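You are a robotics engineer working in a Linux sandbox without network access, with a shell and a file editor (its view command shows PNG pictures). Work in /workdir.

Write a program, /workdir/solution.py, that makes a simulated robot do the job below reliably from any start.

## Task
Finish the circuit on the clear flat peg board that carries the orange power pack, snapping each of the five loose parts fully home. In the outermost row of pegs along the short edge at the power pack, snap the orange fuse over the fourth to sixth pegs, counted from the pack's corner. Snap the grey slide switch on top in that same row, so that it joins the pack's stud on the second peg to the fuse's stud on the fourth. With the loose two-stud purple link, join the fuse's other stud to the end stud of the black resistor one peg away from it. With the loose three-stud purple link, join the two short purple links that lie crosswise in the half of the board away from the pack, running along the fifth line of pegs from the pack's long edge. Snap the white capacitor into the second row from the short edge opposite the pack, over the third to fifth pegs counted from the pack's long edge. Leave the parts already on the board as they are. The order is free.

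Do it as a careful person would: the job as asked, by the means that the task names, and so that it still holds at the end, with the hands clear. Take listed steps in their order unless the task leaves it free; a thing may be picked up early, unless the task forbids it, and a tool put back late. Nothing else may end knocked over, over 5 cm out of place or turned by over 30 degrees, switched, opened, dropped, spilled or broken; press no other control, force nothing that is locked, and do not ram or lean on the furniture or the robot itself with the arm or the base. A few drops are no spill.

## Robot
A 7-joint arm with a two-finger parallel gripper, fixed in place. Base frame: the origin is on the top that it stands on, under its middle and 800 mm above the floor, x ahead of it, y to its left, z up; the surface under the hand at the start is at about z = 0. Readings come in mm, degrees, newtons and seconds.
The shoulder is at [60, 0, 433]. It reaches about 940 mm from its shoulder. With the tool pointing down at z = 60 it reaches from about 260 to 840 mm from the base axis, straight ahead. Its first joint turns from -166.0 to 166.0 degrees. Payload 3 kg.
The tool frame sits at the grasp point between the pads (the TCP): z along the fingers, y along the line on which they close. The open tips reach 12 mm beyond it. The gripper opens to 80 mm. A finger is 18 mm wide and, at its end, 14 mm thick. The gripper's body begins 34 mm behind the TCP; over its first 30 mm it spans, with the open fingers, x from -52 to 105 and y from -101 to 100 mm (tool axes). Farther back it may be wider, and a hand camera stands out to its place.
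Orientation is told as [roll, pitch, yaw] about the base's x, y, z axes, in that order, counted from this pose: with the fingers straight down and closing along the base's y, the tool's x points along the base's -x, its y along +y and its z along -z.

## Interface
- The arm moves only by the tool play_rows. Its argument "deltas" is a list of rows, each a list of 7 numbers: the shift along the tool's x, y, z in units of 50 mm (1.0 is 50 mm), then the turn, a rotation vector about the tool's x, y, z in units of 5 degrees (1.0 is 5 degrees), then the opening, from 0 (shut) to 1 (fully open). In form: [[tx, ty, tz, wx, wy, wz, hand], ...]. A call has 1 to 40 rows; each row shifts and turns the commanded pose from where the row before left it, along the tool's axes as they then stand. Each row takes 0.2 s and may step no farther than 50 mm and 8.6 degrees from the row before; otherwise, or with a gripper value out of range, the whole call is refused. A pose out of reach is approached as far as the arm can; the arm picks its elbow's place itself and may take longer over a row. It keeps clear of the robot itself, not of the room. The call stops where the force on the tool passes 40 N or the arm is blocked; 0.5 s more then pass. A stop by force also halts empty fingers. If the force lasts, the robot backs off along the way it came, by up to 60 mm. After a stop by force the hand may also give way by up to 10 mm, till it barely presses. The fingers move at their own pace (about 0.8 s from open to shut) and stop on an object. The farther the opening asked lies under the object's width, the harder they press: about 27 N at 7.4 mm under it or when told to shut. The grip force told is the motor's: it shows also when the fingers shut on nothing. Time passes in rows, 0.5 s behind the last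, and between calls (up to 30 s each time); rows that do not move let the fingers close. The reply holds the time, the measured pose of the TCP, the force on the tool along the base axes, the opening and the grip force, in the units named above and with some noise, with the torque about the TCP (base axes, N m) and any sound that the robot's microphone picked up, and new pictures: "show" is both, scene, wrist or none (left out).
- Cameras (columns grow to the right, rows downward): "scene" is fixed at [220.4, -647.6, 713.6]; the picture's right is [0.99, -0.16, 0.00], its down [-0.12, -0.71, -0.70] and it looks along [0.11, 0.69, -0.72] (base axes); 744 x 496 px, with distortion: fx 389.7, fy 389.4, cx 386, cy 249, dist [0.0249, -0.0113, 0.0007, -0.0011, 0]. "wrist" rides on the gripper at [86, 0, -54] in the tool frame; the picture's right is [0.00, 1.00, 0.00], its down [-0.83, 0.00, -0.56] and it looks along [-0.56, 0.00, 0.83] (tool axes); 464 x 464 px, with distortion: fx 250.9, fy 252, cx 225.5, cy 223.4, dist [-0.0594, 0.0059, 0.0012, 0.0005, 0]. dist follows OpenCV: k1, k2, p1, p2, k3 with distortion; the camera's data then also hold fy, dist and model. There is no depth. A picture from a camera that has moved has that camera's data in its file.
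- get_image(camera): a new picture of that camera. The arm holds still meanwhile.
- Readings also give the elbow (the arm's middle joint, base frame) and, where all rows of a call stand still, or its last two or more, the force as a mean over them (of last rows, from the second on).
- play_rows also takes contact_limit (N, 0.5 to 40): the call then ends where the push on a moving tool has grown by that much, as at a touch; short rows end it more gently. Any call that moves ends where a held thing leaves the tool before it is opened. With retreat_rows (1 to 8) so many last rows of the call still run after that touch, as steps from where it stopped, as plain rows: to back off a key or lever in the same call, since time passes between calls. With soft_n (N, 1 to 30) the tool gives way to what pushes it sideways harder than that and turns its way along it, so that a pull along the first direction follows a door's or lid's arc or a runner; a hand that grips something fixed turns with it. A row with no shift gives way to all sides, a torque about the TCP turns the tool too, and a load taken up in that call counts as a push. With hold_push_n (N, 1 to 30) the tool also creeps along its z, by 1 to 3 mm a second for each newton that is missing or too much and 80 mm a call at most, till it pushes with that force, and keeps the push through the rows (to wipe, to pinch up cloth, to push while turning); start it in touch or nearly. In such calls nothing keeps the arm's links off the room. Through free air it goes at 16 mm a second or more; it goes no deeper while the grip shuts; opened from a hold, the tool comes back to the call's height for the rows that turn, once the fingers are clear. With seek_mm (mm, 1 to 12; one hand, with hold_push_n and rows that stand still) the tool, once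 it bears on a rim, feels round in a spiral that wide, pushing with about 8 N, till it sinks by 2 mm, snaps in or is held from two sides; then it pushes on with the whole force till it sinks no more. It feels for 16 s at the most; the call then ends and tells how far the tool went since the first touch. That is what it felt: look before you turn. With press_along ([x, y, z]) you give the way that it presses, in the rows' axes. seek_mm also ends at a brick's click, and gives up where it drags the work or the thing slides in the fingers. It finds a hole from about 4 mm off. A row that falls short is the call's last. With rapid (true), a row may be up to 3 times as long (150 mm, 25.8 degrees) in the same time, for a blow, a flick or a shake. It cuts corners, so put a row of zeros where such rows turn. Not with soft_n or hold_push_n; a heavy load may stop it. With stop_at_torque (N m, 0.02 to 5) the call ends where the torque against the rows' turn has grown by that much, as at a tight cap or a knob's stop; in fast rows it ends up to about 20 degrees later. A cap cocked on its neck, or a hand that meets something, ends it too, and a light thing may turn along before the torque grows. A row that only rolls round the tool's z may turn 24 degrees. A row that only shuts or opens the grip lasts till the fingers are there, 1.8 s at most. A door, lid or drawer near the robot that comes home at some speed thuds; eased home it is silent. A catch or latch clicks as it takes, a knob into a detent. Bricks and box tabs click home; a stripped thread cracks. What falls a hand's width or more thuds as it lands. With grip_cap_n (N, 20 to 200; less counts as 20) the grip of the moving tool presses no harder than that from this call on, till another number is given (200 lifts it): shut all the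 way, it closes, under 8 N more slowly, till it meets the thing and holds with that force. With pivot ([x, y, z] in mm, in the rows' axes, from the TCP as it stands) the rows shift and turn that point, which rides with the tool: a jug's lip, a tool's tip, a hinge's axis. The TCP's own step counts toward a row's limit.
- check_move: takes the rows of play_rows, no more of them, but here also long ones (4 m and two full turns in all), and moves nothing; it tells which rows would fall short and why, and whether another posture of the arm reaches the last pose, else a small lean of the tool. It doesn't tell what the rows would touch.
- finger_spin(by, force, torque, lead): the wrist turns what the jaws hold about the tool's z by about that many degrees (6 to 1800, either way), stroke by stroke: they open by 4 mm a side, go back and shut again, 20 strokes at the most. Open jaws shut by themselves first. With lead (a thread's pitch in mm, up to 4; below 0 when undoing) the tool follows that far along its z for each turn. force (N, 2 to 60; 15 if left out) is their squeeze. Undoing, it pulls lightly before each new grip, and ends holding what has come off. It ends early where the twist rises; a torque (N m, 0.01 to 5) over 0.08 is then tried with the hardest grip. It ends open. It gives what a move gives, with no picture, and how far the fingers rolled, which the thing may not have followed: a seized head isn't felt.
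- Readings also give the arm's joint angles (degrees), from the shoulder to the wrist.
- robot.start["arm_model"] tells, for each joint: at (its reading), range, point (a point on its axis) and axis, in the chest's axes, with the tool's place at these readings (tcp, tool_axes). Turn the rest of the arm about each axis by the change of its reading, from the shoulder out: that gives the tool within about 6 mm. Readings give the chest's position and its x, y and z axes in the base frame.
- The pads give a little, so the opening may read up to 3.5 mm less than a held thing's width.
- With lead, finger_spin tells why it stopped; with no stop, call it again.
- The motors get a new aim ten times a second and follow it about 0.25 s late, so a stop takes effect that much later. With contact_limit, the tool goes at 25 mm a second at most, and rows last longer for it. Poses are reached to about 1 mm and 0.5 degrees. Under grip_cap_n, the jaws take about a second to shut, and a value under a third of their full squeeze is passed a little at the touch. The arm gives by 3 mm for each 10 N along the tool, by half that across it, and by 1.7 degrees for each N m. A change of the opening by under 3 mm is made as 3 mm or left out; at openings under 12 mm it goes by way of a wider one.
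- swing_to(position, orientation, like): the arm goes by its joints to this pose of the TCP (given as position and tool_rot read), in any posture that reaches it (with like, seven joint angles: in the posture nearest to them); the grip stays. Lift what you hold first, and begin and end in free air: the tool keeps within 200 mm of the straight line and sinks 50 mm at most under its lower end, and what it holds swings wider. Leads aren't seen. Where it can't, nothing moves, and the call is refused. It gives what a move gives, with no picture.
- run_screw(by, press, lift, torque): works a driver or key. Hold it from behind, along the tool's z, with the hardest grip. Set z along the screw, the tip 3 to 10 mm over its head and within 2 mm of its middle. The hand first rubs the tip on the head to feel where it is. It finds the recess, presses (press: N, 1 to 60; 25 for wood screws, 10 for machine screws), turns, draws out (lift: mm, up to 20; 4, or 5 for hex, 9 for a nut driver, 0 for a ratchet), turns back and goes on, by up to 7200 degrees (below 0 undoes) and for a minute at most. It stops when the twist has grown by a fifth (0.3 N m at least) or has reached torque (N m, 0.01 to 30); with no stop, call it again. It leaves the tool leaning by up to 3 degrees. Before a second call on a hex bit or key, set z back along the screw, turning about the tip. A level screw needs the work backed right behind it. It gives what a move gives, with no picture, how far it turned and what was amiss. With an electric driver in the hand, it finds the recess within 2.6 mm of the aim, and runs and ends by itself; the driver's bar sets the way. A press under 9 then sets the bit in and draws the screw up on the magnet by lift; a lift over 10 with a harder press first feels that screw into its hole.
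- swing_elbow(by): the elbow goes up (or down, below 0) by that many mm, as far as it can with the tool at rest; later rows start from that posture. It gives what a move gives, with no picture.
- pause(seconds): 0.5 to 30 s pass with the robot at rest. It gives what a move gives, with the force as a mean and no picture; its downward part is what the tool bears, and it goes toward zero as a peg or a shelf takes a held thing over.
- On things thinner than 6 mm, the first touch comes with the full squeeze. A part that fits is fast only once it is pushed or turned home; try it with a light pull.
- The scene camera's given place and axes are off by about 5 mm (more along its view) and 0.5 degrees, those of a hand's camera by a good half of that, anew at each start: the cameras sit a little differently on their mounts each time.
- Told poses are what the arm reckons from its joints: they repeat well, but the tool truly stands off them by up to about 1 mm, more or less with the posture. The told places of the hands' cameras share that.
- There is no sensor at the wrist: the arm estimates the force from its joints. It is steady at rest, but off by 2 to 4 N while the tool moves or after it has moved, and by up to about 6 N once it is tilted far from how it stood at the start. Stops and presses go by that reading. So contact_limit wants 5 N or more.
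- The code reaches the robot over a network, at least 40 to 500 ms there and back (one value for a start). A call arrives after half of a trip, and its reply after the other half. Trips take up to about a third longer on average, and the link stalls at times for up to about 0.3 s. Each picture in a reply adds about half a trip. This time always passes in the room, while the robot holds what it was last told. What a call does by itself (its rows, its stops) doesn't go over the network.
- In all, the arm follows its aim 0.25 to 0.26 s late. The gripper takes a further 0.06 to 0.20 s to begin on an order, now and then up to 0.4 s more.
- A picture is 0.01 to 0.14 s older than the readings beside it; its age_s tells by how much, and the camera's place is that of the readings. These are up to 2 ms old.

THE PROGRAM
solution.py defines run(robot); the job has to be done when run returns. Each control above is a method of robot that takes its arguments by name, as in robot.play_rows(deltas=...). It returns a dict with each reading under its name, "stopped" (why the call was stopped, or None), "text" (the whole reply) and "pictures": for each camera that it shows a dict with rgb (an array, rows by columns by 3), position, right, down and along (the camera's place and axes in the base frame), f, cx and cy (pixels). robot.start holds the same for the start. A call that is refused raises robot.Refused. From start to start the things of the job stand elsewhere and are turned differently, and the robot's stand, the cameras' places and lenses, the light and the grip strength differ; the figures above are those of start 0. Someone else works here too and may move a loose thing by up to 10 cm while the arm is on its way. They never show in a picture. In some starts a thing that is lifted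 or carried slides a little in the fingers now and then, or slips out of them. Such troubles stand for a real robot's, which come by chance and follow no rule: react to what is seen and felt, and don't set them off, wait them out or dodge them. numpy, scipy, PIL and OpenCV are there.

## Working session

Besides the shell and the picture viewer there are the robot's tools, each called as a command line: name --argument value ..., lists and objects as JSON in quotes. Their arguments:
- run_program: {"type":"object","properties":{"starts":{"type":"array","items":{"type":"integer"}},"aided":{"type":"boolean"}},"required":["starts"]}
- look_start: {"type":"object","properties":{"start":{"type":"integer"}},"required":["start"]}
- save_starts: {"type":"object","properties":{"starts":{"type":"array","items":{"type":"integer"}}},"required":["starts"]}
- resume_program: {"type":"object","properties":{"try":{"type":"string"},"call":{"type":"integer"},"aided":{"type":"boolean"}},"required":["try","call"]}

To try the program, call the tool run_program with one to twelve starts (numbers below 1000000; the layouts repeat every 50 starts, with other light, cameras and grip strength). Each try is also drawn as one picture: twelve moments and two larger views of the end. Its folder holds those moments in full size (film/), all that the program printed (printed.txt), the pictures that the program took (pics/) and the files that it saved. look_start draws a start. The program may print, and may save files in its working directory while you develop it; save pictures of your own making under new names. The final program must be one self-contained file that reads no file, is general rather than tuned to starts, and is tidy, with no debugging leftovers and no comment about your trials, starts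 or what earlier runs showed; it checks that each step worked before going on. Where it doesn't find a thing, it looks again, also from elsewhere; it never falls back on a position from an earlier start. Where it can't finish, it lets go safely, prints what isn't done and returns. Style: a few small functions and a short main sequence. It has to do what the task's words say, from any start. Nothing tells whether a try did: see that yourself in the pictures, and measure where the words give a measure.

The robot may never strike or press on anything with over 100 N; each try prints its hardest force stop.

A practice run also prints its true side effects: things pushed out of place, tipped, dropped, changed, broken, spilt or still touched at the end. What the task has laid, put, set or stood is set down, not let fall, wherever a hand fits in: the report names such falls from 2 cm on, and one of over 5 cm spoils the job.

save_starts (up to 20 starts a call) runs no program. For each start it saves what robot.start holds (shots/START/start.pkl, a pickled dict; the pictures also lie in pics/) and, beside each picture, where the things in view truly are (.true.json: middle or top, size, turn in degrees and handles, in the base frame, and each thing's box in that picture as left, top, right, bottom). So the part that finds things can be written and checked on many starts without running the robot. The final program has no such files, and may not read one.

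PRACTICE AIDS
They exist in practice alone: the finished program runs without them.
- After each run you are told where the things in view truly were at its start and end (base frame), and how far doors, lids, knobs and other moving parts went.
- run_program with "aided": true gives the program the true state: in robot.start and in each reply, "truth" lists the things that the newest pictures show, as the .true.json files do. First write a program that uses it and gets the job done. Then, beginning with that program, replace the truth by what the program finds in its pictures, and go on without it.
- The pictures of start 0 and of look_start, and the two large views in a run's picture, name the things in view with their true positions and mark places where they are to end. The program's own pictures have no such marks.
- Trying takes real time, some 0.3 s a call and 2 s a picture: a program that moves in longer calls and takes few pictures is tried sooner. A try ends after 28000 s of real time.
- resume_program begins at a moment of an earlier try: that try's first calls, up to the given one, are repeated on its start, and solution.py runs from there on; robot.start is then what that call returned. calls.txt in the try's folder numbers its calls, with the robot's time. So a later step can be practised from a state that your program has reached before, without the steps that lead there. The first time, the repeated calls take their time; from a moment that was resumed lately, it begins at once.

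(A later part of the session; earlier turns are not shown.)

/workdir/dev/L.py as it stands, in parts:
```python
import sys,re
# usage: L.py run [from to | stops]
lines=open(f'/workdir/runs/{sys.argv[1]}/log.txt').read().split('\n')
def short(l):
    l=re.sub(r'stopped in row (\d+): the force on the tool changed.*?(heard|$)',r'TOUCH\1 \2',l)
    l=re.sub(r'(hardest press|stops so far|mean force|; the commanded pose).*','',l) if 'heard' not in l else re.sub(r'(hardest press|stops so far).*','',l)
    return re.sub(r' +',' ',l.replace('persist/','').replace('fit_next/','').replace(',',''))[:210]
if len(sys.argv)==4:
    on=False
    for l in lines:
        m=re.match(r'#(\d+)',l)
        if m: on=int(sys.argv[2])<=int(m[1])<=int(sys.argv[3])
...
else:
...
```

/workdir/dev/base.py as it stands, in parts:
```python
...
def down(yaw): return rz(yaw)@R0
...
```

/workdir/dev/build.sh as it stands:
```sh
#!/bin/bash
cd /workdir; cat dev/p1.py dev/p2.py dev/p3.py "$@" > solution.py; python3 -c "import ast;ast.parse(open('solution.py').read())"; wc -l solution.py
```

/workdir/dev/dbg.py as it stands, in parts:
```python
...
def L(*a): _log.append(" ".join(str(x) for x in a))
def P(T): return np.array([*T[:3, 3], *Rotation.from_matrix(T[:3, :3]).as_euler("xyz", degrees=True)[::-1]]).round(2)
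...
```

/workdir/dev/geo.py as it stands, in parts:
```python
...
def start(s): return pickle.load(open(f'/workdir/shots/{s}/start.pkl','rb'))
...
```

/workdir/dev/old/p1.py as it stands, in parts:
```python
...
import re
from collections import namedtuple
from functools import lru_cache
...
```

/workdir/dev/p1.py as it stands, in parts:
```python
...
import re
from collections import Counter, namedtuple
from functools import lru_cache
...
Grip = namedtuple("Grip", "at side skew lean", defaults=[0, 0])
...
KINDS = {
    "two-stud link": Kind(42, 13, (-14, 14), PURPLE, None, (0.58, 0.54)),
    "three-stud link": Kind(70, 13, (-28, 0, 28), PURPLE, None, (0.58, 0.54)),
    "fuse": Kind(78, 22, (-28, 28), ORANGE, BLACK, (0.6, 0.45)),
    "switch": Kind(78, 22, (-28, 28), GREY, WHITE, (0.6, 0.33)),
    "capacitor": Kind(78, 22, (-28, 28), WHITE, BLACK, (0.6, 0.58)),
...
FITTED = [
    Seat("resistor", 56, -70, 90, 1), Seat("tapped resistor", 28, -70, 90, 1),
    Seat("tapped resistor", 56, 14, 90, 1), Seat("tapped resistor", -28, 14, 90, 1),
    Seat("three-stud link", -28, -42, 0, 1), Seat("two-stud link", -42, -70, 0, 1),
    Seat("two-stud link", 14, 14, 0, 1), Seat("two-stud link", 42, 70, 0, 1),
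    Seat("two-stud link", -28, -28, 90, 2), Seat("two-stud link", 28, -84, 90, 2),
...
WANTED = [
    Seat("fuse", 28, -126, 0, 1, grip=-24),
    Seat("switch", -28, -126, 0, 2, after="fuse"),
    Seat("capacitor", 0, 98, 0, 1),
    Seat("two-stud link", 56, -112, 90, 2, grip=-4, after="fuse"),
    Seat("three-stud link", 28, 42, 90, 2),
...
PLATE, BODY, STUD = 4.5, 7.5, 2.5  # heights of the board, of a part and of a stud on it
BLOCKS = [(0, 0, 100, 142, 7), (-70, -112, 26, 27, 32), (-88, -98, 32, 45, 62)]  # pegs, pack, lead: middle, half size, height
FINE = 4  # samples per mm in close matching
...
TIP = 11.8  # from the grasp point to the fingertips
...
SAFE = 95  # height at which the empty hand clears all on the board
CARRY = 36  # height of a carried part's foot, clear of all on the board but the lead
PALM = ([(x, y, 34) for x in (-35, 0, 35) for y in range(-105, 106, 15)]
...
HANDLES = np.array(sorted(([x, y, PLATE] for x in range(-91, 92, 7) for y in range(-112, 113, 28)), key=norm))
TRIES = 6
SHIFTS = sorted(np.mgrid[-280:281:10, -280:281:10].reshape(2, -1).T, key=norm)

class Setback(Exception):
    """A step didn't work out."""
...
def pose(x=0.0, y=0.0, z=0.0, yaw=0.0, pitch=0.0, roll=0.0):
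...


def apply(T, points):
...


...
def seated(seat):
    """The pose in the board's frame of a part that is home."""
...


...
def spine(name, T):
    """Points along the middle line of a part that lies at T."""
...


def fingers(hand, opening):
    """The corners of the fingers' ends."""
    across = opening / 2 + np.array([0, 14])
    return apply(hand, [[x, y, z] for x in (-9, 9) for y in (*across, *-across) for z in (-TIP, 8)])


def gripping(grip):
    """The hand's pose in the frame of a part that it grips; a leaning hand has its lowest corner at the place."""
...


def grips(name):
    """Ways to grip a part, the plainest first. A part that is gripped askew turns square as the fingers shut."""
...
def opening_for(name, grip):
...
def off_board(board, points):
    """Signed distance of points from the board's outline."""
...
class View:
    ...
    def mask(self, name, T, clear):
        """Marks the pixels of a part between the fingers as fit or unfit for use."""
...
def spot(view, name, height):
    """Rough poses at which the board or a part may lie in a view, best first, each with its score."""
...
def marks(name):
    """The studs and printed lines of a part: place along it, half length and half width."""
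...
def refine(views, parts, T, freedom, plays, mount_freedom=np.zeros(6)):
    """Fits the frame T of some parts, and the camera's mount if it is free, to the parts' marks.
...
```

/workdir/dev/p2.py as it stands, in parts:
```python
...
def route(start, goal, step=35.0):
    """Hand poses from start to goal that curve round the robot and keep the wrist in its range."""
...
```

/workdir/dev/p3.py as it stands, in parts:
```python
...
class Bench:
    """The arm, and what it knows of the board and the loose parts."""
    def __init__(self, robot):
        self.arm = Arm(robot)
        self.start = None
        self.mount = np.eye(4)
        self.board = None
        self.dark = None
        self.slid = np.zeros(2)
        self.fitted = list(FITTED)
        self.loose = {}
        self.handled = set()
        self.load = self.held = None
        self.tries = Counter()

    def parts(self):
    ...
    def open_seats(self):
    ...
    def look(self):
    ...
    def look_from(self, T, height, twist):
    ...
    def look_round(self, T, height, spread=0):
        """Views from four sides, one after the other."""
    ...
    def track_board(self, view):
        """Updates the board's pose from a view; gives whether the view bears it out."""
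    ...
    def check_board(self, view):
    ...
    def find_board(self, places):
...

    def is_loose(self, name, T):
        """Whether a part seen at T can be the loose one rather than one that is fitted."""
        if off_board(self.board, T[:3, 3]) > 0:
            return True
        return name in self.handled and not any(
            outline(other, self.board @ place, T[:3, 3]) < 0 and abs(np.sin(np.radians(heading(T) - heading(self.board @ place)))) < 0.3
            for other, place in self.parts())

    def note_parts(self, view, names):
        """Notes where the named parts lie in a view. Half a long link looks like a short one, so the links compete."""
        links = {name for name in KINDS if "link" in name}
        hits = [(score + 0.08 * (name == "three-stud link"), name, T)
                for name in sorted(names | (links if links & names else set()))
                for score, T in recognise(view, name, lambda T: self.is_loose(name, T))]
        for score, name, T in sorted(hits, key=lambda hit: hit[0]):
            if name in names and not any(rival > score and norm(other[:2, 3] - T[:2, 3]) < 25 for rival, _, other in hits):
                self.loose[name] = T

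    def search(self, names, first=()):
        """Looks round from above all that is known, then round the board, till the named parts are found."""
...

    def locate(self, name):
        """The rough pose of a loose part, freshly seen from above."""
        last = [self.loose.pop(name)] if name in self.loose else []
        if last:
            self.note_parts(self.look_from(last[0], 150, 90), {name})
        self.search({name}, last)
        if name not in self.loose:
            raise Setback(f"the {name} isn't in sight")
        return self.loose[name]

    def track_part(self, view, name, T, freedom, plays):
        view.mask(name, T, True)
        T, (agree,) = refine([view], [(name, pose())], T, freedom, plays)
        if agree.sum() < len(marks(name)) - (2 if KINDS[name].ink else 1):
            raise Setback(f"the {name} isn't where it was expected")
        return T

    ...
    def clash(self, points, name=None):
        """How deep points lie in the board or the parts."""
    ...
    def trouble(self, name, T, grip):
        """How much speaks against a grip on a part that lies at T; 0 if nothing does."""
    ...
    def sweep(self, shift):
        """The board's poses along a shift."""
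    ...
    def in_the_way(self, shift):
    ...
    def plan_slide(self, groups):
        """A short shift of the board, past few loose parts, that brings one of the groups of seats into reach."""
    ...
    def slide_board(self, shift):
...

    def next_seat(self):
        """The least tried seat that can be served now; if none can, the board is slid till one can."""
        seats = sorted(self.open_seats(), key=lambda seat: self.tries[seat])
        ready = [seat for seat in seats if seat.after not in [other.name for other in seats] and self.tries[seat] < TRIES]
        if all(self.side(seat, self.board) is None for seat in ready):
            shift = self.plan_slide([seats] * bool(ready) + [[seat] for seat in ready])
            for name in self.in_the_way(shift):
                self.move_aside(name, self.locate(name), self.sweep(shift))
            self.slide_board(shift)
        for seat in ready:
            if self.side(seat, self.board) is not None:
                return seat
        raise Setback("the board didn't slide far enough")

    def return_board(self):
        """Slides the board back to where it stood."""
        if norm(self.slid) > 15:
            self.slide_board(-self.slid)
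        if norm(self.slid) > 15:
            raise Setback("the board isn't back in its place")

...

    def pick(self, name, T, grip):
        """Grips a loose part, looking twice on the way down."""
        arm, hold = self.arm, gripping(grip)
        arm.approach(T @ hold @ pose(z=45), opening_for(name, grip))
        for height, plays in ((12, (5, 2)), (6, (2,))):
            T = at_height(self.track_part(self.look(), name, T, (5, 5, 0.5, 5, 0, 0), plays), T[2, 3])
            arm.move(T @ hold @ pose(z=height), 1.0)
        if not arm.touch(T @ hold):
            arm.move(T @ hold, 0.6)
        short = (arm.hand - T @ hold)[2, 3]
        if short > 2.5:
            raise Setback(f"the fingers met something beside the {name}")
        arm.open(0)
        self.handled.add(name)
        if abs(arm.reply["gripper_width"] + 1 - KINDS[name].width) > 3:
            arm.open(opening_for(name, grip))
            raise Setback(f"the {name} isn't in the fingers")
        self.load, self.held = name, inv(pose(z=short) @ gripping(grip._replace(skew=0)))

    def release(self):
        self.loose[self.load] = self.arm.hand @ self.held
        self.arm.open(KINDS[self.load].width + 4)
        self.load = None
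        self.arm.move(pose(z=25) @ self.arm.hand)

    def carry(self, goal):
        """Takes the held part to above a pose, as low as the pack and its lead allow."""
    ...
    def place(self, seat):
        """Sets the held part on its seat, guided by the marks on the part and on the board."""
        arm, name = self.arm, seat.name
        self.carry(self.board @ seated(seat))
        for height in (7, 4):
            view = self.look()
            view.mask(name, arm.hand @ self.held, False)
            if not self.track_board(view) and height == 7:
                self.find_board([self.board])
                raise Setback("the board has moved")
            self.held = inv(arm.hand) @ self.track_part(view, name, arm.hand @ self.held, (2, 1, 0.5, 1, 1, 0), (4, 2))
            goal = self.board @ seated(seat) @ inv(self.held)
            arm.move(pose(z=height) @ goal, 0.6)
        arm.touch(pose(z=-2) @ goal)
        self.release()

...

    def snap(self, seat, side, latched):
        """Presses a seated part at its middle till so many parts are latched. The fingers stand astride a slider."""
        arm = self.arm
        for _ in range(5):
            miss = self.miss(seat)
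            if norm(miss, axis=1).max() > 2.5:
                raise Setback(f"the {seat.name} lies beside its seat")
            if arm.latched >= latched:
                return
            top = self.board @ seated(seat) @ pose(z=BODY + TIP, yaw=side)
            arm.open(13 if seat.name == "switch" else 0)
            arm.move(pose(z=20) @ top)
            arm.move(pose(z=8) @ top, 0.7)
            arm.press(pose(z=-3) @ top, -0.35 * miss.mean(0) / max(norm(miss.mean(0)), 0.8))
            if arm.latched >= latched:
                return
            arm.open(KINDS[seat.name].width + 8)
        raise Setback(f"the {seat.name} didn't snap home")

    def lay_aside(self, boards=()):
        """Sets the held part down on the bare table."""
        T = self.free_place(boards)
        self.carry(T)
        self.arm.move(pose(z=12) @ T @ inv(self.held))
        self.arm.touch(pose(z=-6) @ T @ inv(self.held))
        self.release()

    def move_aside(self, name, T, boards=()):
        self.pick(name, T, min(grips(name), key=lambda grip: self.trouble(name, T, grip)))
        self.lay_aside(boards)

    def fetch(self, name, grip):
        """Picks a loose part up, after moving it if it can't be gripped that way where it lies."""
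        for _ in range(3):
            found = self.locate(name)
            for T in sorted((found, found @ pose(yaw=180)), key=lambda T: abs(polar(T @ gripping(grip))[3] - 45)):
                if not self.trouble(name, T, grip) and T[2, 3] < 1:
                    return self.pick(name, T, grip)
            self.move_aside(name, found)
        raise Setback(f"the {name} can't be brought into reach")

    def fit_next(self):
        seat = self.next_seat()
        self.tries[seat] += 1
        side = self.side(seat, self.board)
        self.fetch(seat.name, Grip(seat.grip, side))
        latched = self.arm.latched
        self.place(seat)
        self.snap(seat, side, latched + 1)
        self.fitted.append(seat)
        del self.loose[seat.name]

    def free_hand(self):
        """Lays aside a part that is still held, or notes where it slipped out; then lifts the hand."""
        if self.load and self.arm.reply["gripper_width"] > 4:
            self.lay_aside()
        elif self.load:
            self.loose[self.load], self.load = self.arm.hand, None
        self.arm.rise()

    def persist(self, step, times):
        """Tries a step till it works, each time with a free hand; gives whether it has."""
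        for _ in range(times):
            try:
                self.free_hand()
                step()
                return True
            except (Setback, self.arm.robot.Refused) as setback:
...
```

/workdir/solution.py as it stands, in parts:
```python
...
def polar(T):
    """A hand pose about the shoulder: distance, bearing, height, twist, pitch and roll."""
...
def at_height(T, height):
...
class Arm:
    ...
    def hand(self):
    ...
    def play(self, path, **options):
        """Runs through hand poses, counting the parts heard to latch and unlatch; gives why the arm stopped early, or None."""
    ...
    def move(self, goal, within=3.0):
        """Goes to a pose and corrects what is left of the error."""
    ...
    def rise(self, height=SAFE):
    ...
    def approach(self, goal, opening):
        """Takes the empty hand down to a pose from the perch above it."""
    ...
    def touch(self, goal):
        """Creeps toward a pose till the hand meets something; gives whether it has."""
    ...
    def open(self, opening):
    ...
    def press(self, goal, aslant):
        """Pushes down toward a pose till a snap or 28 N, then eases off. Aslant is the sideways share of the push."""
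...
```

```bash
cd /workdir && mkdir -p dev/old3 && cp dev/p?.py dev/old3/ && python3 - <<'EOF'
import re
p1=open('dev/p1.py').read(); p3=open('dev/p3.py').read()
def rep(s,a,b):
    assert s.count(a)==1,(s.count(a),a)
    return s.replace(a,b)
p1=rep(p1,"(-88, -98, 32, 45, 62)]","(-88, -98, 32, 45, 72)]")
p1=rep(p1,"CARRY = 36  # height of a carried part's foot, clear of all on the board but the lead","CARRY = 30  # height of a carried part's foot, clear of the parts on the board")
p1=rep(p1,"TRIES = 6\n","TRIES = 8\n")
p1=rep(p1,"from collections import Counter, namedtuple","from collections import namedtuple")
p1=rep(p1,'''def fingers(hand, opening):''','''def apart(name, T, other):
    """How far a part that lies at T is beside another pose at the most, whichever way round it lies."""
    line = spine(name, other)
    return min(norm((spine(name, T) - way)[:, :2], axis=1).max() for way in (line, line[::-1]))


def fingers(hand, opening):''')

p3=rep(p3,'''        self.handled = set()
        self.load = self.held = None
        self.tries = Counter()
''','''        self.tried = []
        self.missed = []
        self.load = self.held = None
''')
a=p3.index("    def is_loose("); b=p3.index("    def note_parts(")
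p3=p3[:a]+'''    def on_table(self, name, T):
        return off_board(self.board, spine(name, T)).min() > KINDS[name].width / 2

'''+p3[b:]
p3=rep(p3,"lambda T: self.is_loose(name, T))]","lambda T: self.on_table(name, T))]")
p3=rep(p3,'''"""Notes where the named parts lie in a view. Half a long link looks like a short one, so the links compete."""''',
 '''"""Notes where named parts lie on the table. Half a long link looks like a short one, so the links compete."""''')
a=p3.index("    def locate("); b=p3.index("    def track_part(")
p3=p3[:a]+'''    def search_board(self, name):
        """Seeks a loose part on the board or against it, where it may lie tilted, from four sides at once."""
        views = list(self.look_round(self.board, 240))
        self.check_board(views[0])
        hits = [hit for view in views for hit in spot(view, name, 14) if off_board(self.board, hit[1][:3, 3]) < 60]
        for _, rough in sorted(hits, key=lambda hit: -hit[0]):
            T, agree = refine(views, [(name, pose())], at_height(rough, 8), (10, 10, 10, 10, 20, 0), (9, 6, 4, 2))
            agree = np.concatenate(agree)
            if agree.sum() >= 0.8 * max(len(agree), 2 * len(marks(name))) and not self.clash(apply(T, [[0, 0, BODY - 1]])):
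                self.loose[name] = T
                return

    def locate(self, name):
        """The rough pose of a loose part, freshly seen."""
        last = [self.loose.pop(name)] if name in self.loose else []
        if last:
            self.note_parts(self.look_from(last[0], 150, 90), {name})
        if name not in self.loose:
            self.search_board(name)
        self.search({name}, last)
        if name not in self.loose:
            raise Setback(f"the {name} isn't in sight")
        return self.loose[name]

'''+p3[b:]
a=p3.index("    def next_seat("); b=p3.index("    def return_board(")
p3=p3[:a]+'''    def bring_in_reach(self, seat):
        """Slides the board, if need be, till the hand can serve a seat; gives the way round in which it can."""
        if self.side(seat, self.board) is None:
            shift = self.plan_slide([self.open_seats(), [seat]])
            for name in self.in_the_way(shift):
                self.move_aside(name, self.locate(name), self.sweep(shift))
            self.slide_board(shift)
        if self.side(seat, self.board) is None:
            raise Setback("the board didn't slide far enough")
        return self.side(seat, self.board)

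'''+p3[b:]
a=p3.index("    def pick("); b=p3.index("    def release(")
p3=p3[:a]+'''    def pick(self, name, T, grip):
        """Grips a loose part and lifts it. For one on the table, the hand looks twice on the way down."""
        arm, hold = self.arm, gripping(grip)
        arm.approach(T @ hold @ pose(z=45), opening_for(name, grip))
        for height, plays in ((12, (5, 2)), (6, (2,))):
            if self.on_table(name, T):
                T = at_height(self.track_part(self.look(), name, T, (5, 5, 0.5, 5, 0, 0), plays), 0)
            arm.move(T @ hold @ pose(z=height), 1.0)
        if not arm.touch(T @ hold):
            arm.move(T @ hold, 1.0)
        short = (arm.hand - T @ hold)[2, 3]
        if short > 2.5:
            raise Setback(f"the fingers met something beside the {name}")
        arm.open(0)
        if abs(arm.reply["gripper_width"] + 1 - KINDS[name].width) > 3:
            arm.open(opening_for(name, grip))
            raise Setback(f"the {name} isn't in the fingers")
        self.load, self.held = name, inv(pose(z=short) @ gripping(grip._replace(skew=0)))
        arm.move(pose(z=CARRY - spine(name, T)[:, 2].min()) @ arm.hand)

'''+p3[b:]
p3=rep(p3,'''        for height in (7, 4):
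            view = self.look()
            view.mask(name, arm.hand @ self.held, False)
            if not self.track_board(view) and height == 7:
                self.find_board([self.board])
                raise Setback("the board has moved")
''','''        for height, follow_board in ((7, self.check_board), (4, self.track_board)):
            view = self.look()
            view.mask(name, arm.hand @ self.held, False)
            follow_board(view)
''')
a=p3.index("    def snap("); b=p3.index("    def lay_aside(")
p3=p3[:a]+'''    def snap(self, seat, side, latched):
        """Presses a seated part at its middle till so many parts are latched. The fingers stand astride a slider."""
        arm = self.arm
        for _ in range(5):
            miss = self.miss(seat)
            if norm(miss, axis=1).max() > 2.5:
                raise Setback(f"the {seat.name} lies beside its seat")
            top = self.board @ seated(seat) @ pose(z=BODY + TIP, yaw=side)
            arm.open(13 if seat.name == "switch" else 0)
            arm.move(pose(z=20) @ top)
            arm.move(pose(z=8) @ top, 0.7)
            arm.press(pose(z=-3) @ top, -0.35 * miss.mean(0) / max(norm(miss.mean(0)), 0.8))
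            if arm.latched >= latched:
                return
            arm.open(KINDS[seat.name].width + 8)
        raise Setback(f"the {seat.name} didn't snap home")

'''+p3[b:]
a=p3.index("    def move_aside(")
p3=p3[:a]+'''    def move_aside(self, name, T, boards=()):
        """Takes a part to a free place by the best grip, rather one that hasn't just missed it."""
        grip = min(grips(name), key=lambda grip: self.trouble(name, T, grip) + 5 * self.missed.count((grip.at, grip.skew)))
        self.missed.append((grip.at, grip.skew))
        self.pick(name, T, grip)
        self.missed.clear()
        self.lay_aside(boards)

    def fetch(self, name, found, grip):
        """Picks a loose part up, after moving it if it can't be gripped that way where it was found."""
        for _ in range(3):
            for T in sorted((found, found @ pose(yaw=180)), key=lambda T: abs(polar(T @ gripping(grip))[3] - 45)):
                if self.on_table(name, T) and not self.trouble(name, T, grip):
                    return self.pick(name, T, grip)
            self.move_aside(name, found)
            found = self.locate(name)
        raise Setback(f"the {name} can't be brought into reach")

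    def next_seat(self):
        """An untried seat whose support is in place, by preference one in reach; or None."""
        missing = [seat.name for seat in self.open_seats()]
        ready = [seat for seat in WANTED if seat not in self.tried and seat.after not in missing]
        self.tried += sorted(ready, key=lambda seat: self.side(seat, self.board) is None)[:1]
        return self.tried[-1] if ready else None

    def fit(self, seat):
        side = self.bring_in_reach(seat)
        latched = min(self.arm.latched, len(self.fitted) - len(FITTED))
        found, home = self.locate(seat.name), self.board @ seated(seat)
        if apart(seat.name, found, home) > 2:
            self.fetch(seat.name, found, Grip(seat.grip, side))
            self.place(seat)
        else:
            self.arm.approach(home @ pose(z=40, yaw=side), KINDS[seat.name].width + 8)
        self.snap(seat, side, latched + 1)
        self.fitted.append(seat)
        del self.loose[seat.name]

    def free_hand(self):
        """Lays aside a part that is still held, or notes where it slipped out; then lifts the hand."""
        self.arm.play([self.arm.hand])
        if self.load and self.arm.reply["gripper_width"] > 4:
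            self.lay_aside()
        elif self.load:
            self.loose[self.load], self.load = self.arm.hand, None
        self.arm.rise()

    def persist(self, step, *args):
        """Tries a step till it works, each time with a free hand; gives whether it has."""
        for _ in range(TRIES):
            try:
                self.free_hand()
                step(*args)
                return True
            except (Setback, self.arm.robot.Refused) as setback:
                print("Setback:", setback)
        return False


def run(robot):
    bench = Bench(robot)
    if bench.persist(bench.survey):
        while seat := bench.next_seat():
            bench.persist(bench.fit, seat)
        if not bench.persist(bench.return_board):
            print("Not done: the board isn't back where it stood.")
    bench.persist(bench.arm.rise, 150)
    for seat in WANTED:
        print(f"Snapped home: the {seat.name}." if seat in bench.fitted else f"Not done: the {seat.name} isn't snapped home.")
'''
open('dev/p1.py','w').write(p1); open('dev/p3.py','w').write(p3)
EOF
dev/build.sh dev/dbg.py; python3 -m pyflakes solution.py 2>&1 | head
```

```text
1029 solution.py
python3.13: No module named pyflakes
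```

```bash
cd /workdir && cat > dev/x2.py <<'EOF'

# ---- development: lets each part go once over the board
_place = Bench.place
_dropped = set()
def place(self, seat):
    if seat.name in _dropped: return _place(self, seat)
    _dropped.add(seat.name); arm = self.arm
    rng = np.random.default_rng(int(abs(arm.robot.start["position"][0]) * 10) + len(_dropped))
    home = self.board @ seated(seat); now = arm.hand
    way = [T @ self.held for T in route(now, at_height(home @ inv(self.held), now[2, 3]), 5)]
    way = [T for T in way if off_board(self.board, T[:3, 3]) < 25]
    goal = way[rng.integers(len(way))]
    self.carry(goal)
    arm.open(50)
    L("   DROPPED at", P(inv(self.board) @ goal))
    arm.open(0)
    raise Setback("test drop")
Bench.place = place
EOF
dev/build.sh dev/x2.py dev/dbg.py
```

```text
1047 solution.py
```

run_program --starts '[13,16,9]' --aided true

```text
start 13: the program ran to its end; ended at 3869 s after 1576 calls; force stops 0; side effects: link f tipped; link h tipped; picture: runs/031_start13/film.png
truly, at the start (base frame, mm): circuit board middle [479.0, 560.0, 4.0], turned 33.0 degrees; lead middle [457.0, 417.0, 43.0]; upper medium link middle [350.0, 320.0, 5.0], turned 0.0 degrees; jack plug middle [453.0, 452.0, 35.0], turned 33.0 degrees; power pack middle [474.0, 440.0, 16.0], turned 33.0 degrees; short link middle [481.0, 478.0, 10.0], turned 33.0 degrees; short link middle [230.0, 320.0, 5.0], turned 0.0 degrees; short link middle [548.0, 504.0, 17.0], turned 33.0 degrees; lower medium link middle [478.0, 510.0, 10.0], turned 33.0 degrees; short link middle [470.0, 521.0, 17.0], turned 33.0 degrees; tapped resistor middle [540.0, 516.0, 10.0], turned 33.0 degrees; resistor module middle [564.0, 531.0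, 10.0], turned 33.0 degrees; tapped resistor middle [448.0, 557.0, 10.0], turned 33.0 degrees; short link middle [541.0, 567.0, 17.0], turned 33.0 degrees; short link middle [483.0, 579.0, 10.0], turned 33.0 degrees; fan middle [378.0, -185.0, 51.0], turned to -0.0 degrees (shut 0.0, open 360.0)
truly, at the end (base frame, mm): circuit board middle [485.0, 561.0, 4.0], turned 34.0 degrees; short link middle [478.0, 522.0, 17.0], turned 34.0 degrees; upper medium link middle [467.0, 596.0, 14.0], turned -150.0 degrees; short link middle [489.0, 580.0, 10.0], turned 34.0 degrees; short link middle [547.0, 569.0, 17.0], turned 34.0 degrees; jack plug middle [462.0, 452.0, 35.0], turned 34.0 degrees; tapped resistor middle [454.0, 557.0, 10.0], turned 34.0 degrees; lower medium link middle [486.0, 510.0, 10.0], turned 34.0 degrees; tapped resistor middle [524.0, 604.0, 10.0], turned 34.0 degrees; short link middle [556.0, 507.0, 17.0], turned 34.0 degrees; tapped resistor middle [548.0, 518.0, 10.0], turned 34.0 degrees; lead middle [467.0, 417.0, 43.0]; short link middle [490.0, 479.0, 10.0], turned 34.0 degrees; short link middle [481.0, 642.0, 10.0], turned 34.0 degrees; resistor module middle [571.0, 534.0, 10.0], turned 34.0 degrees; short link middle [547.0, 488.0, 12.0], turned -56.0 degrees
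truly, parts that move: fan turns from 0 (shut) to 360 (open) degrees: -0 at the start, -0 to -0 on the way, -0 at the end; main switch slides from 0 (shut) to 6 (open) mm: 0 at the start, 0 to 0 on the way, 0 at the end
# 40 Setback: test drop
# 125 Setback: stopped in row 11: the held thing left the tool; the commanded pose is now the measured one
# 224 Setback: test drop
# 301 Setback: the capacitor isn't in sight
# 374 Setback: the capacitor isn't in sight
# 447 Setback: the capacitor isn't in sight
# 512 Setback: the capacitor isn't in sight
# 577 Setback: the capacitor isn't in sight
# 650 Setback: the capacitor isn't in sight
# 715 Setback: the capacitor isn't in sight
# 734 Setback: test drop
# 756 Setback: the two-stud link isn't in the fingers
# 771 Setback: the board has moved
# 836 Setback: the two-stud link isn't in sight
# 901 Setback: the two-stud link isn't in sight
# 966 Setback: the two-stud link isn't in sight
# 1031 Setback: the two-stud link isn't in sight
# 1096 Setback: the two-stud link isn't in sight
# 1115 Setback: test drop
# 1184 Setback: the three-stud link isn't in sight
# 1249 Setback: the three-stud link isn't in sight
# 1314 Setback: the three-stud link isn't in sight
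# 1379 Setback: the three-stud link isn't in sight
# 1444 Setback: the three-stud link isn't in sight
# 1509 Setback: the three-stud link isn't in sight
# 1574 Setback: the three-stud link isn't in sight
Snapped home: the fuse.
Snapped home: the switch.
Not done: the capacitor isn't snapped home.
Not done: the two-stud link isn't snapped home.
Not done: the three-stud link isn't snapped home.

start 16: the program ran to its end; ended at 1255 s after 691 calls; force stops 1, the hardest at 40 N; side effects: none; picture: runs/031_start16/film.png
truly, at the start (base frame, mm): circuit board middle [619.0, 203.0, 4.0], turned -164.0 degrees; tapped resistor middle [569.0, 174.0, 10.0], turned -164.0 degrees; short link middle [598.0, 124.0, 10.0], turned -164.0 degrees; short link middle [558.0, 214.0, 17.0], turned -164.0 degrees; short link middle [609.0, 186.0, 10.0], turned -164.0 degrees; resistor module middle [546.0, 255.0, 10.0], turned -164.0 degrees; tapped resistor middle [650.0, 197.0, 10.0], turned -164.0 degrees; tapped resistor middle [573.0, 263.0, 10.0], turned -164.0 degrees; short link middle [569.0, 276.0, 17.0], turned -164.0 degrees; short link middle [638.0, 237.0, 17.0], turned -164.0 degrees; lower medium link middle [634.0, 251.0, 10.0], turned -164.0 degrees; short link middle [640.0, 282.0, 10.0], turned -164.0 degrees; red led module middle [815.0, 182.0, 150.0], turned -90.0 degrees; jack plug middle [675.0, 299.0, 35.0], turned -164.0 degrees; short link middle [803.0, 210.0, 110.0], turned -90.0 degrees; power pack middle [659.0, 317.0, 16.0], turned -164.0 degrees
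truly, at the end (base frame, mm): circuit board middle [620.0, 209.0, 4.0], turned -164.0 degrees; upper medium link middle [605.0, 161.0, 17.0], turned 16.0 degrees; short link middle [599.0, 130.0, 10.0], turned -164.0 degrees; short link middle [610.0, 192.0, 10.0], turned -164.0 degrees; tapped resistor middle [570.0, 180.0, 10.0], turned -164.0 degrees; short link middle [558.0, 221.0, 17.0], turned -164.0 degrees; capacitor module middle [647.0, 115.0, 10.0], turned -163.0 degrees; tapped resistor middle [651.0, 203.0, 10.0], turned -164.0 degrees; short link middle [639.0, 244.0, 17.0], turned -164.0 degrees; lower medium link middle [635.0, 257.0, 10.0], turned -164.0 degrees; tapped resistor middle [574.0, 269.0, 10.0], turned -164.0 degrees; resistor module middle [547.0, 261.0, 10.0], turned -164.0 degrees; short link middle [570.0, 282.0, 17.0], turned -164.0 degrees; short link middle [641.0, 288.0, 10.0], turned -164.0 degrees; jack plug middle [676.0, 305.0, 35.0], turned -164.0 degrees; short link middle [535.0, 302.0, 15.0], turned -163.0 degrees
truly, parts that move: main switch slides from 0 (shut) to 6 (open) mm: 0 at the start, 0 to 0 on the way, 0 at the end
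# 55 Setback: test drop
# 137 Setback: test drop
# 156 Setback: the switch isn't where it was expected
# 179 Setback: the fingers met something beside the switch
# 198 Setback: the fingers met something beside the switch
# 308 Setback: test drop
# 427 Setback: test drop
# 473 Setback: the two-stud link isn't where it was expected
# 490 Setback: the two-stud link isn't where it was expected
# 507 Setback: the two-stud link isn't where it was expected
# 524 Setback: the two-stud link isn't where it was expected
# 541 Setback: the two-stud link isn't where it was expected
# 563 Setback: the two-stud link isn't in the fingers
# 579 Setback: the board has moved
# 626 Setback: test drop
Snapped home: the fuse.
Snapped home: the switch.
Snapped home: the capacitor.
Not done: the two-stud link isn't snapped home.
Snapped home: the three-stud link.

start 9: the program ran to its end; ended at 1695 s after 887 calls; force stops 1, the hardest at 40 N; side effects: tapped b was pushed out of place; tapped a came off; link c came off; tapped b came off; link g came off; picture: runs/031_start9/film.png
truly, at the start (base frame, mm): circuit board middle [474.0, -287.0, 4.0], turned -51.0 degrees; fuse module middle [480.0, 170.0, 5.0], turned -90.0 degrees; capacitor module middle [560.0, 170.0, 6.0], turned -90.0 degrees; main switch middle [400.0, 173.0, 12.0], slid to 0.0 (shut 0.0, open 6.0); slide switch module middle [400.0, 170.0, 5.0], turned -90.0 degrees; short link middle [803.0, -12.0, 110.0], turned -90.0 degrees; short link middle [270.0, 70.0, 5.0], turned -90.0 degrees; short link middle [803.0, -40.0, 110.0], turned -90.0 degrees; medium link middle [781.0, 72.0, 43.0], turned -90.0 degrees; red led module middle [815.0, -68.0, 150.0], turned -90.0 degrees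; upper medium link middle [270.0, -50.0, 5.0], turned -90.0 degrees; tapped resistor middle [467.0, -257.0, 10.0], turned -51.0 degrees; short link middle [555.0, -276.0, 10.0], turned -51.0 degrees; short link middle [435.0, -283.0, 17.0], turned -51.0 degrees; jack plug middle [363.0, -273.0, 35.0], turned -51.0 degrees; short link middle [494.0, -289.0, 10.0], turned -51.0 degrees
truly, at the end (base frame, mm): circuit board middle [474.0, -288.0, 4.0], turned -51.0 degrees; upper medium link middle [623.0, -397.0, 9.0], turned -125.0 degrees; tapped resistor middle [569.0, -390.0, 5.0], turned -48.0 degrees; short link middle [538.0, -418.0, 13.0], turned -48.0 degrees; short link middle [555.0, -277.0, 10.0], turned -51.0 degrees; short link middle [494.0, -290.0, 10.0], turned -51.0 degrees; resistor module middle [454.0, -376.0, 10.0], turned -51.0 degrees; tapped resistor middle [437.0, -354.0, 10.0], turned -51.0 degrees; short link middle [426.0, -363.0, 17.0], turned -51.0 degrees; capacitor module middle [584.0, -198.0, 9.0], turned -48.0 degrees; tapped resistor middle [468.0, -260.0, 11.0], turned -45.0 degrees; short link middle [437.0, -288.0, 18.0], turned -45.0 degrees; short link middle [469.0, -237.0, 13.0], turned 169.0 degrees; lower medium link middle [424.0, -293.0, 10.0], turned -51.0 degrees; fuse module middle [393.0, -389.0, 10.0], turned 127.0 degrees; short link middle [393.0, -299.0, 10.0], turned -51.0 degrees
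truly, parts that move: main switch slides from 0 (shut) to 6 (open) mm: 0 at the start, 0 to 0 on the way, 0 at the end
# 53 Setback: test drop
# 140 Setback: test drop
# 246 Setback: the capacitor isn't in the fingers
# 268 Setback: stopped in row 2: the held thing left the tool; the commanded pose is now the measured one
# 307 Setback: test drop
# 350 Setback: stopped in row 5: the held thing left the tool; the commanded pose is now the measured one
# 372 Setback: the capacitor isn't in the fingers
# 467 Setback: the capacitor isn't in sight
# 524 Setback: the capacitor isn't in sight
# 581 Setback: the capacitor isn't in sight
# 616 Setback: stopped in row 17: the held thing left the tool; the commanded pose is now the measured one
# 625 Setback: the two-stud link isn't where it was expected
# 634 Setback: the two-stud link isn't where it was expected
# 645 Setback: the two-stud link isn't where it was expected
# 656 Setback: the two-stud link isn't where it was expected
# 667 Setback: the two-stud link isn't where it was expected
# 678 Setback: the two-stud link isn't where it was expected
# 689 Setback: the two-stud link isn't where it was expected
# 728 Setback: test drop
# 747 Setback: the fingers met something beside the three-stud link
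# 772 Setback: stopped in row 2: the force on the tool passed its limit at 40 N (the readings are from after the stop); the commanded pose is now the measured one
# 800 Setback: the board has moved
# 833 Setback: the board has moved
# 860 Setback: the board has moved
# 874 Setback: the three-stud link isn't where it was expected
# 883 Setback: the three-stud link isn't where it was expected
Snapped home: the fuse.
Snapped home: the switch.
Not done: the capacitor isn't snapped home.
Not done: the two-stud link isn't snapped home.
Not done: the three-stud link isn't snapped home.
```

```bash
cd /workdir && python3 dev/L.py 031_start13 205 245 | cut -c1-170 | head -70; ls runs/031_start13 | head -5
```

```text
#205 fit/snap/press t398.8 [522.3 439.4 46.9] [0.0 0.0 -147.6] F [1.4 -0.2 -1.0] w 13.2 0.1 
#206 free_hand t400.0 [522.6 439.5 46.9] [0.0 0.0 -147.6] F [1.4 -0.1 -0.8] w 13.2 0.1 
#207 free_hand/rise/move t401.6 [523.0 439.7 94.7] [0.0 0.0 -147.6] F [0.5 -2.5 -2.4] w 13.2 0.0 
#208 locate/look_from/soar/move t403.1 [523.3 440.1 149.9] [0.0 0.0 -147.6] F [-0.6 -0.9 -3.1] w 13.2 0.0 
#209 locate/look_from/soar/swing t406.4 [129.8 609.8 150.5] [0.1 0.1 173.4] F [0.0 -0.1 -1.2] w 13.2 0.2 
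 seen capacitor [(1.29 [130.0 610.0 0.0 0.0])]
#211 pick/approach/soar/swing t408.9 [130.1 609.7 150.2] [0.1 0.1 -179.9] F [1.5 -0.4 -1.1] w 13.2 0.0 
#212 pick/approach/travel/move t410.6 [129.3 610.1 94.6] [0.1 0.1 -180.0] F [1.0 -0.5 -1.8] w 30.2 0.0 
#213 pick/approach/travel/move t412.3 [130.0 609.8 59.5] [-0.3 -0.2 180.0] F [0.3 1.1 -2.1] w 30.2 0.0 
 refine capacitor [130.02 609.95 0.22 0.1 0. 0. ] d [0.15 0.16 0.22 0.1 0. 0. ] ['3/4'] 
#215 fit/fetch/pick/move t414.4 [130.2 610.4 26.9] [0.0 0.1 180.0] F [-0.2 -1.3 -2.5] w 30.2 0.1 
 refine capacitor [129.89 609.86 0.01 0.15 0. 0. ] d [-0.13 -0.09 0.01 0.05 0. 0. ] ['3/4'] 
#217 fit/fetch/pick/move t416.6 [129.6 609.2 20.2] [0.0 0.1 180.0] F [0.1 -1.2 -2.5] w 30.2 0.1 
#218 fit/fetch/pick/touch t418.7 [129.5 610.1 15.4] [0.0 0.1 180.0] F [0.5 -1.7 -1.8] w 30.2 0.1 
#219 fit/fetch/pick/move t420.1 [129.6 609.9 14.4] [0.3 -0.3 -179.5] F [0.3 -1.9 -1.7] w 30.2 0.2 
#220 fit/fetch/pick/open t422.3 [129.6 609.9 14.4] [0.3 -0.3 -179.5] F [0.3 -1.9 -1.7] w 21.3 30.0 
#221 fit/fetch/pick/move t423.7 [129.9 609.2 44.1] [0.4 -0.3 -179.5] F [-0.6 -1.0 -2.4] w 21.3 29.2 
#222 place/carry/travel/move t426.2 [348.2 647.5 44.9] [-0.3 0.1 -155.5] F [-1.4 -0.6 -0.8] w 21.3 30.1 
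#223 fit/place/open t428.7 [348.3 647.6 44.9] [-0.3 0.0 -155.5] F [-1.3 -0.7 -0.4] w 50.2 0.1 
 DROPPED at [-63.32 144.04 29.7 -7.93 0.07 -0.1 ]
#224 fit/place/open t431.3 [348.3 647.6 44.8] [-0.3 0.0 -155.5] F [-1.3 -0.7 -0.4] w 0.0 22.3 
!! SETBACK test drop
#225 free_hand t432.4 [348.3 647.6 44.8] [-0.3 0.0 -155.5] F [-1.3 -0.8 -0.3] w 0.0 22.2 
#226 free_hand/rise/move t434.0 [347.8 648.1 95.6] [-0.3 0.1 -155.5] F [0.9 -2.2 -1.0] w 0.0 22.4 
#227 locate/look_from/soar/move t435.6 [348.1 647.9 149.7] [0.2 -0.1 -155.5] F [-0.6 -1.4 -0.3] w 0.0 22.3 
#228 locate/look_from/soar/swing t437.9 [347.8 647.6 149.9] [-0.1 0.3 156.0] F [-0.5 -1.6 -2.9] w 0.0 21.2 
#230 search_board/look_from/soar/swing t442.1 [478.8 561.1 240.3] [0.0 -0.1 -126.6] F [-0.8 -1.7 -3.5] w 0.0 22.4 
#232 search_board/look_from/soar/swing t446.0 [478.4 560.9 240.4] [0.2 0.0 143.0] F [1.5 0.2 -1.9] w 0.0 22.3 
#234 search_board/look_from/soar/swing t450.0 [478.8 561.3 240.1] [0.1 -0.2 53.3] F [-0.4 -2.2 -2.1] w 0.0 22.2 
#236 search_board/look_from/soar/swing t453.8 [478.9 561.1 240.2] [-0.1 0.1 -36.9] F [-1.3 -0.9 -2.4] w 0.0 21.9 
 refine board [478.93 560.66 0. 32.8 0. 0. ] d [-0.02 -0.2 0. 0.07 0. 0. ] ['38/38'] 
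 refine capacitor [347.15 650.41 2. 25.3 -2.67 0. ] d [ 0.03 3.11 -6. -4.7 -2.67 -0. ] ['2/4' '2/4' '4/4' '0/0'] 
 refine capacitor [347.16 650.41 2. 25.3 -2.66 0. ] d [-0.43 4.33 -6. -4.7 -2.66 -0. ] ['2/4' '2/4' '4/4' '0/0'] 
 refine capacitor [347.15 650.43 1.98 25.26 -2.7 0. ] d [-0.39 2.46 -6.02 -4.74 -2.7 -0. ] ['2/4' '2/4' '4/4' '0/0'] 
 refine capacitor [398.87 576.03 5.71 71.82 -1.65 0. ] d [ 6.48 -3.14 -2.29 1.82 -1.65 0. ] ['0/4' '1/4' '0/4' '0/4'] 
 refine capacitor [515.17 457.83 7.58 28.99 -4.82 0. ] d [-11.33 3.46 -0.42 -1.01 -4.82 0. ] ['0/4' '1/4' '1/4' '0/4'] 
 refine capacitor [609.23 421.67 5.72 131.62 -2.21 0. ] d [ 2.58 -4.16 -2.28 1.62 -2.21 0. ] ['0/4' '0/0' '0/4' '1/4'] 
 refine capacitor [500.04 689.54 2.38 129.89 9.92 0. ] d [-4.16 0.44 -5.62 -0.11 9.92 -0. ] ['0/4' '1/4' '1/4' '1/4'] 
 refine capacitor [452.61 411.74 8.86 98.9 7.93 0. ] d [ 4.26 8.48 0.86 -1.1 7.93 0. ] ['1/4' '1/4' '0/2' '0/4'] 
 refine capacitor [517.62 668.45 -0.52 121.59 2.84 0. ] d [ 0.51 0.97 -8.52 1.59 2.84 -0. ] ['0/4' '1/4' '2/4' '1/4'] 
 refine capacitor [456.2 696.31 2.91 30.18 9.16 0. ] d [ 3.34 -1.24 -5.09 0.18 9.16 0. ] ['0/4' '1/4' '1/4' '1/4'] 
 refine capacitor [499.97 689.22 2.87 129.64 10.29 0. ] d [ 2.9 -0.19 -5.13 -0.36 10.29 -0. ] ['0/4' '1/4' '1/4' '1/4'] 
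 refine capacitor [474.85 554.28 9.38 120.83 11.6 0. ] d [ 4.68 -7.47 1.38 0.83 11.6 -0. ] ['1/4' '1/4' '0/4' '0/4'] 
 refine capacitor [364.84 534.95 6.21 29.26 4.67 0. ] d [ 2.68 -1.62 -1.79 -0.74 4.67 0. ] ['0/4' '1/4' '0/4' '0/4'] 
 refine capacitor [410.06 498.95 8.41 127.82 -2.45 0. ] d [-7.59 4.58 0.41 -2.18 -2.45 0. ] ['0/4' '1/4' '0/4' '0/4'] 
 refine capacitor [356.02 595.34 2.67 120.67 6.17 0. ] d [-4.12 3.17 -5.33 0.67 6.17 0. ] ['0/4' '1/4' '1/4' '1/2'] 
 refine capacitor [470.06 455.42 7.33 115.66 -4.66 0. ] d [-1.61 -0.63 -0.67 -4.34 -4.66 0. ] ['2/4' '0/4' '0/4' '0/4'] 
 refine capacitor [455.74 699. 6.05 30.5 -1.42 0. ] d [-0.97 -1.77 -1.95 0.5 -1.42 -0. ] ['0/3' '0/4' '0/4' '0/4'] 
 refine capacitor [589.64 551.69 5.47 121.35 5.57 0. ] d [ 2.73 3.1 -2.53 1.35 5.57 0. ] ['0/4' '0/4' '0/4' '1/4'] 
 refine capacitor [403.13 523.93 5.58 118.59 3.98 0. ] d [-2.54 -2.5 -2.42 -1.41 3.98 -0. ] ['0/4' '1/4' '0/4' '0/4'] 
 refine capacitor [514.62 667.23 -2.58 115.64 -2.22 -0. ] d [ -2.01 0.1 -10.58 -4.36 -2.22 0. ] ['0/4' '2/4' '2/4' '2/4'] 
 refine capacitor [496.39 687.18 -1.11 121.75 1.96 0. ] d [ 1.07 2.1 -9.11 -8.25 1.96 0. ] ['0/4' '2/4' '2/4' '0/4'] 
 refine capacitor [592.73 558.47 8.06 120.03 0.03 0. ] d [-0.03 -0. 0.06 0.03 0.03 0. ] ['0/4' '0/4' '0/4' '0/4'] 
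 refine capacitor [608.26 530.37 3.79 119.74 -8.59 0. ] d [ 0.12 0.46 -4.21 -0.26 -8.59 0. ] ['0/4' '0/2' '1/4' '1/4'] 
 refine capacitor [516.93 664.5 4.99 118.6 5.47 0. ] d [ 2.79 1.58 -3.01 -1.4 5.47 0. ] ['0/4' '1/4' '2/4' '0/4'] 
 refine capacitor [457.93 695.86 -1.76 33.32 0.84 0. ] d [-0.3 -1. -9.76 3.32 0.84 0. ] ['0/4' '2/4' '2/4' '1/4'] 
 refine capacitor [392.64 458.55 8.03 130.01 0.08 0. ] d [ 0.09 0.03 0.03 0.01 0.08 -0. ] ['0/4' '0/4' '0/0' '0/4'] 
 refine capacitor [513.62 416.97 11.62 61.76 -2.67 -0. ] d [ 6.85 4.05 3.62 1.76 -2.67 0. ] ['0/4' '0/4' '1/3' '1/4'] 
 refine capacitor [477.96 510.12 3.85 32.83 0.56 0. ] d [-6.77 5.78 -4.15 2.83 0.56 0. ] ['2/4' '2/4' '2/4' '2/4'] 
 refine capacitor [440.78 688.4 7.37 29.85 2.94 0. ] d [ 4.47 -0.38 -0.63 -0.15 2.94 0. ] ['1/4' '0/4' '0/4' '0/4'] 
 refine capacitor [514.57 667.03 -2.35 115.53 -2.06 0. ] d [ 2.94 -1.56 -10.35 -4.47 -2.06 0. ] ['0/4' '2/4' '2/4' '2/4'] 
 refine capacitor [508.34 615.63 7.92 122.19 2.68 0. ] d [ 3.21 4.34 -0.08 2.19 2.68 -0. ] ['1/4' '1/4' '1/4' '1/4'] 
 refine capacitor [525.33 637.88 3.19 120.01 4.78 0. ] d [ 4.75 -8.1 -4.81 0.01 4.78 0. ] ['0/4' '1/4' '2/4' '0/4'] 
 refine capacitor [518.79 601.98 7.81 122.85 6.63 0. ] d [-1.55 0.77 -0.19 2.85 6.63 0. ] ['4/4' '3/4' '3/4' '3/4'] 
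 refine capacitor [525.35 637.91 3.13 120.06 4.72 0. ] d [ 6.99 -5.96 -4.87 0.06 4.72 0. ] ['0/4' '1/4' '2/4' '0/4'] 
 refine capacitor [455.14 508.98 7.64 28.71 -3.11 0. ] d [-6.32 4.2 -0.36 -1.29 -3.11 0. ] ['0/4' '0/4' '1/4' '0/4'] 
 refine capacitor [435.82 540.47 10.47 165.46 0.97 0. ] d [-0.88 -6.68 2.47 5.46 0.97 0. ] ['2/4' '1/4' '1/4' '1/4'] 
 refine capacitor [540.77 516.19 8.37 122.61 8.11 0. ] d [-4.29 -6.83 0.37 2.61 8.11 0. ] ['3/4' '3/4' '3/4' '3/4'] 
 refine capacitor [391.34 509.3 7.77 121.03 -2.83 0. ] d [-5.08 -2.41 -0.23 1.03 -2.83 0. ] ['1/4' '0/4' '0/4' '0/4'] 
 refine capacitor [389.94 547.3 6.1 120.19 2.35 0. ] d [-3.38 0.54 -1.9 0.19 2.35 -0. ] ['0/4' '1/4' '0/4' '0/4'] 
calls.txt
film
film.png
log.txt
pics
```

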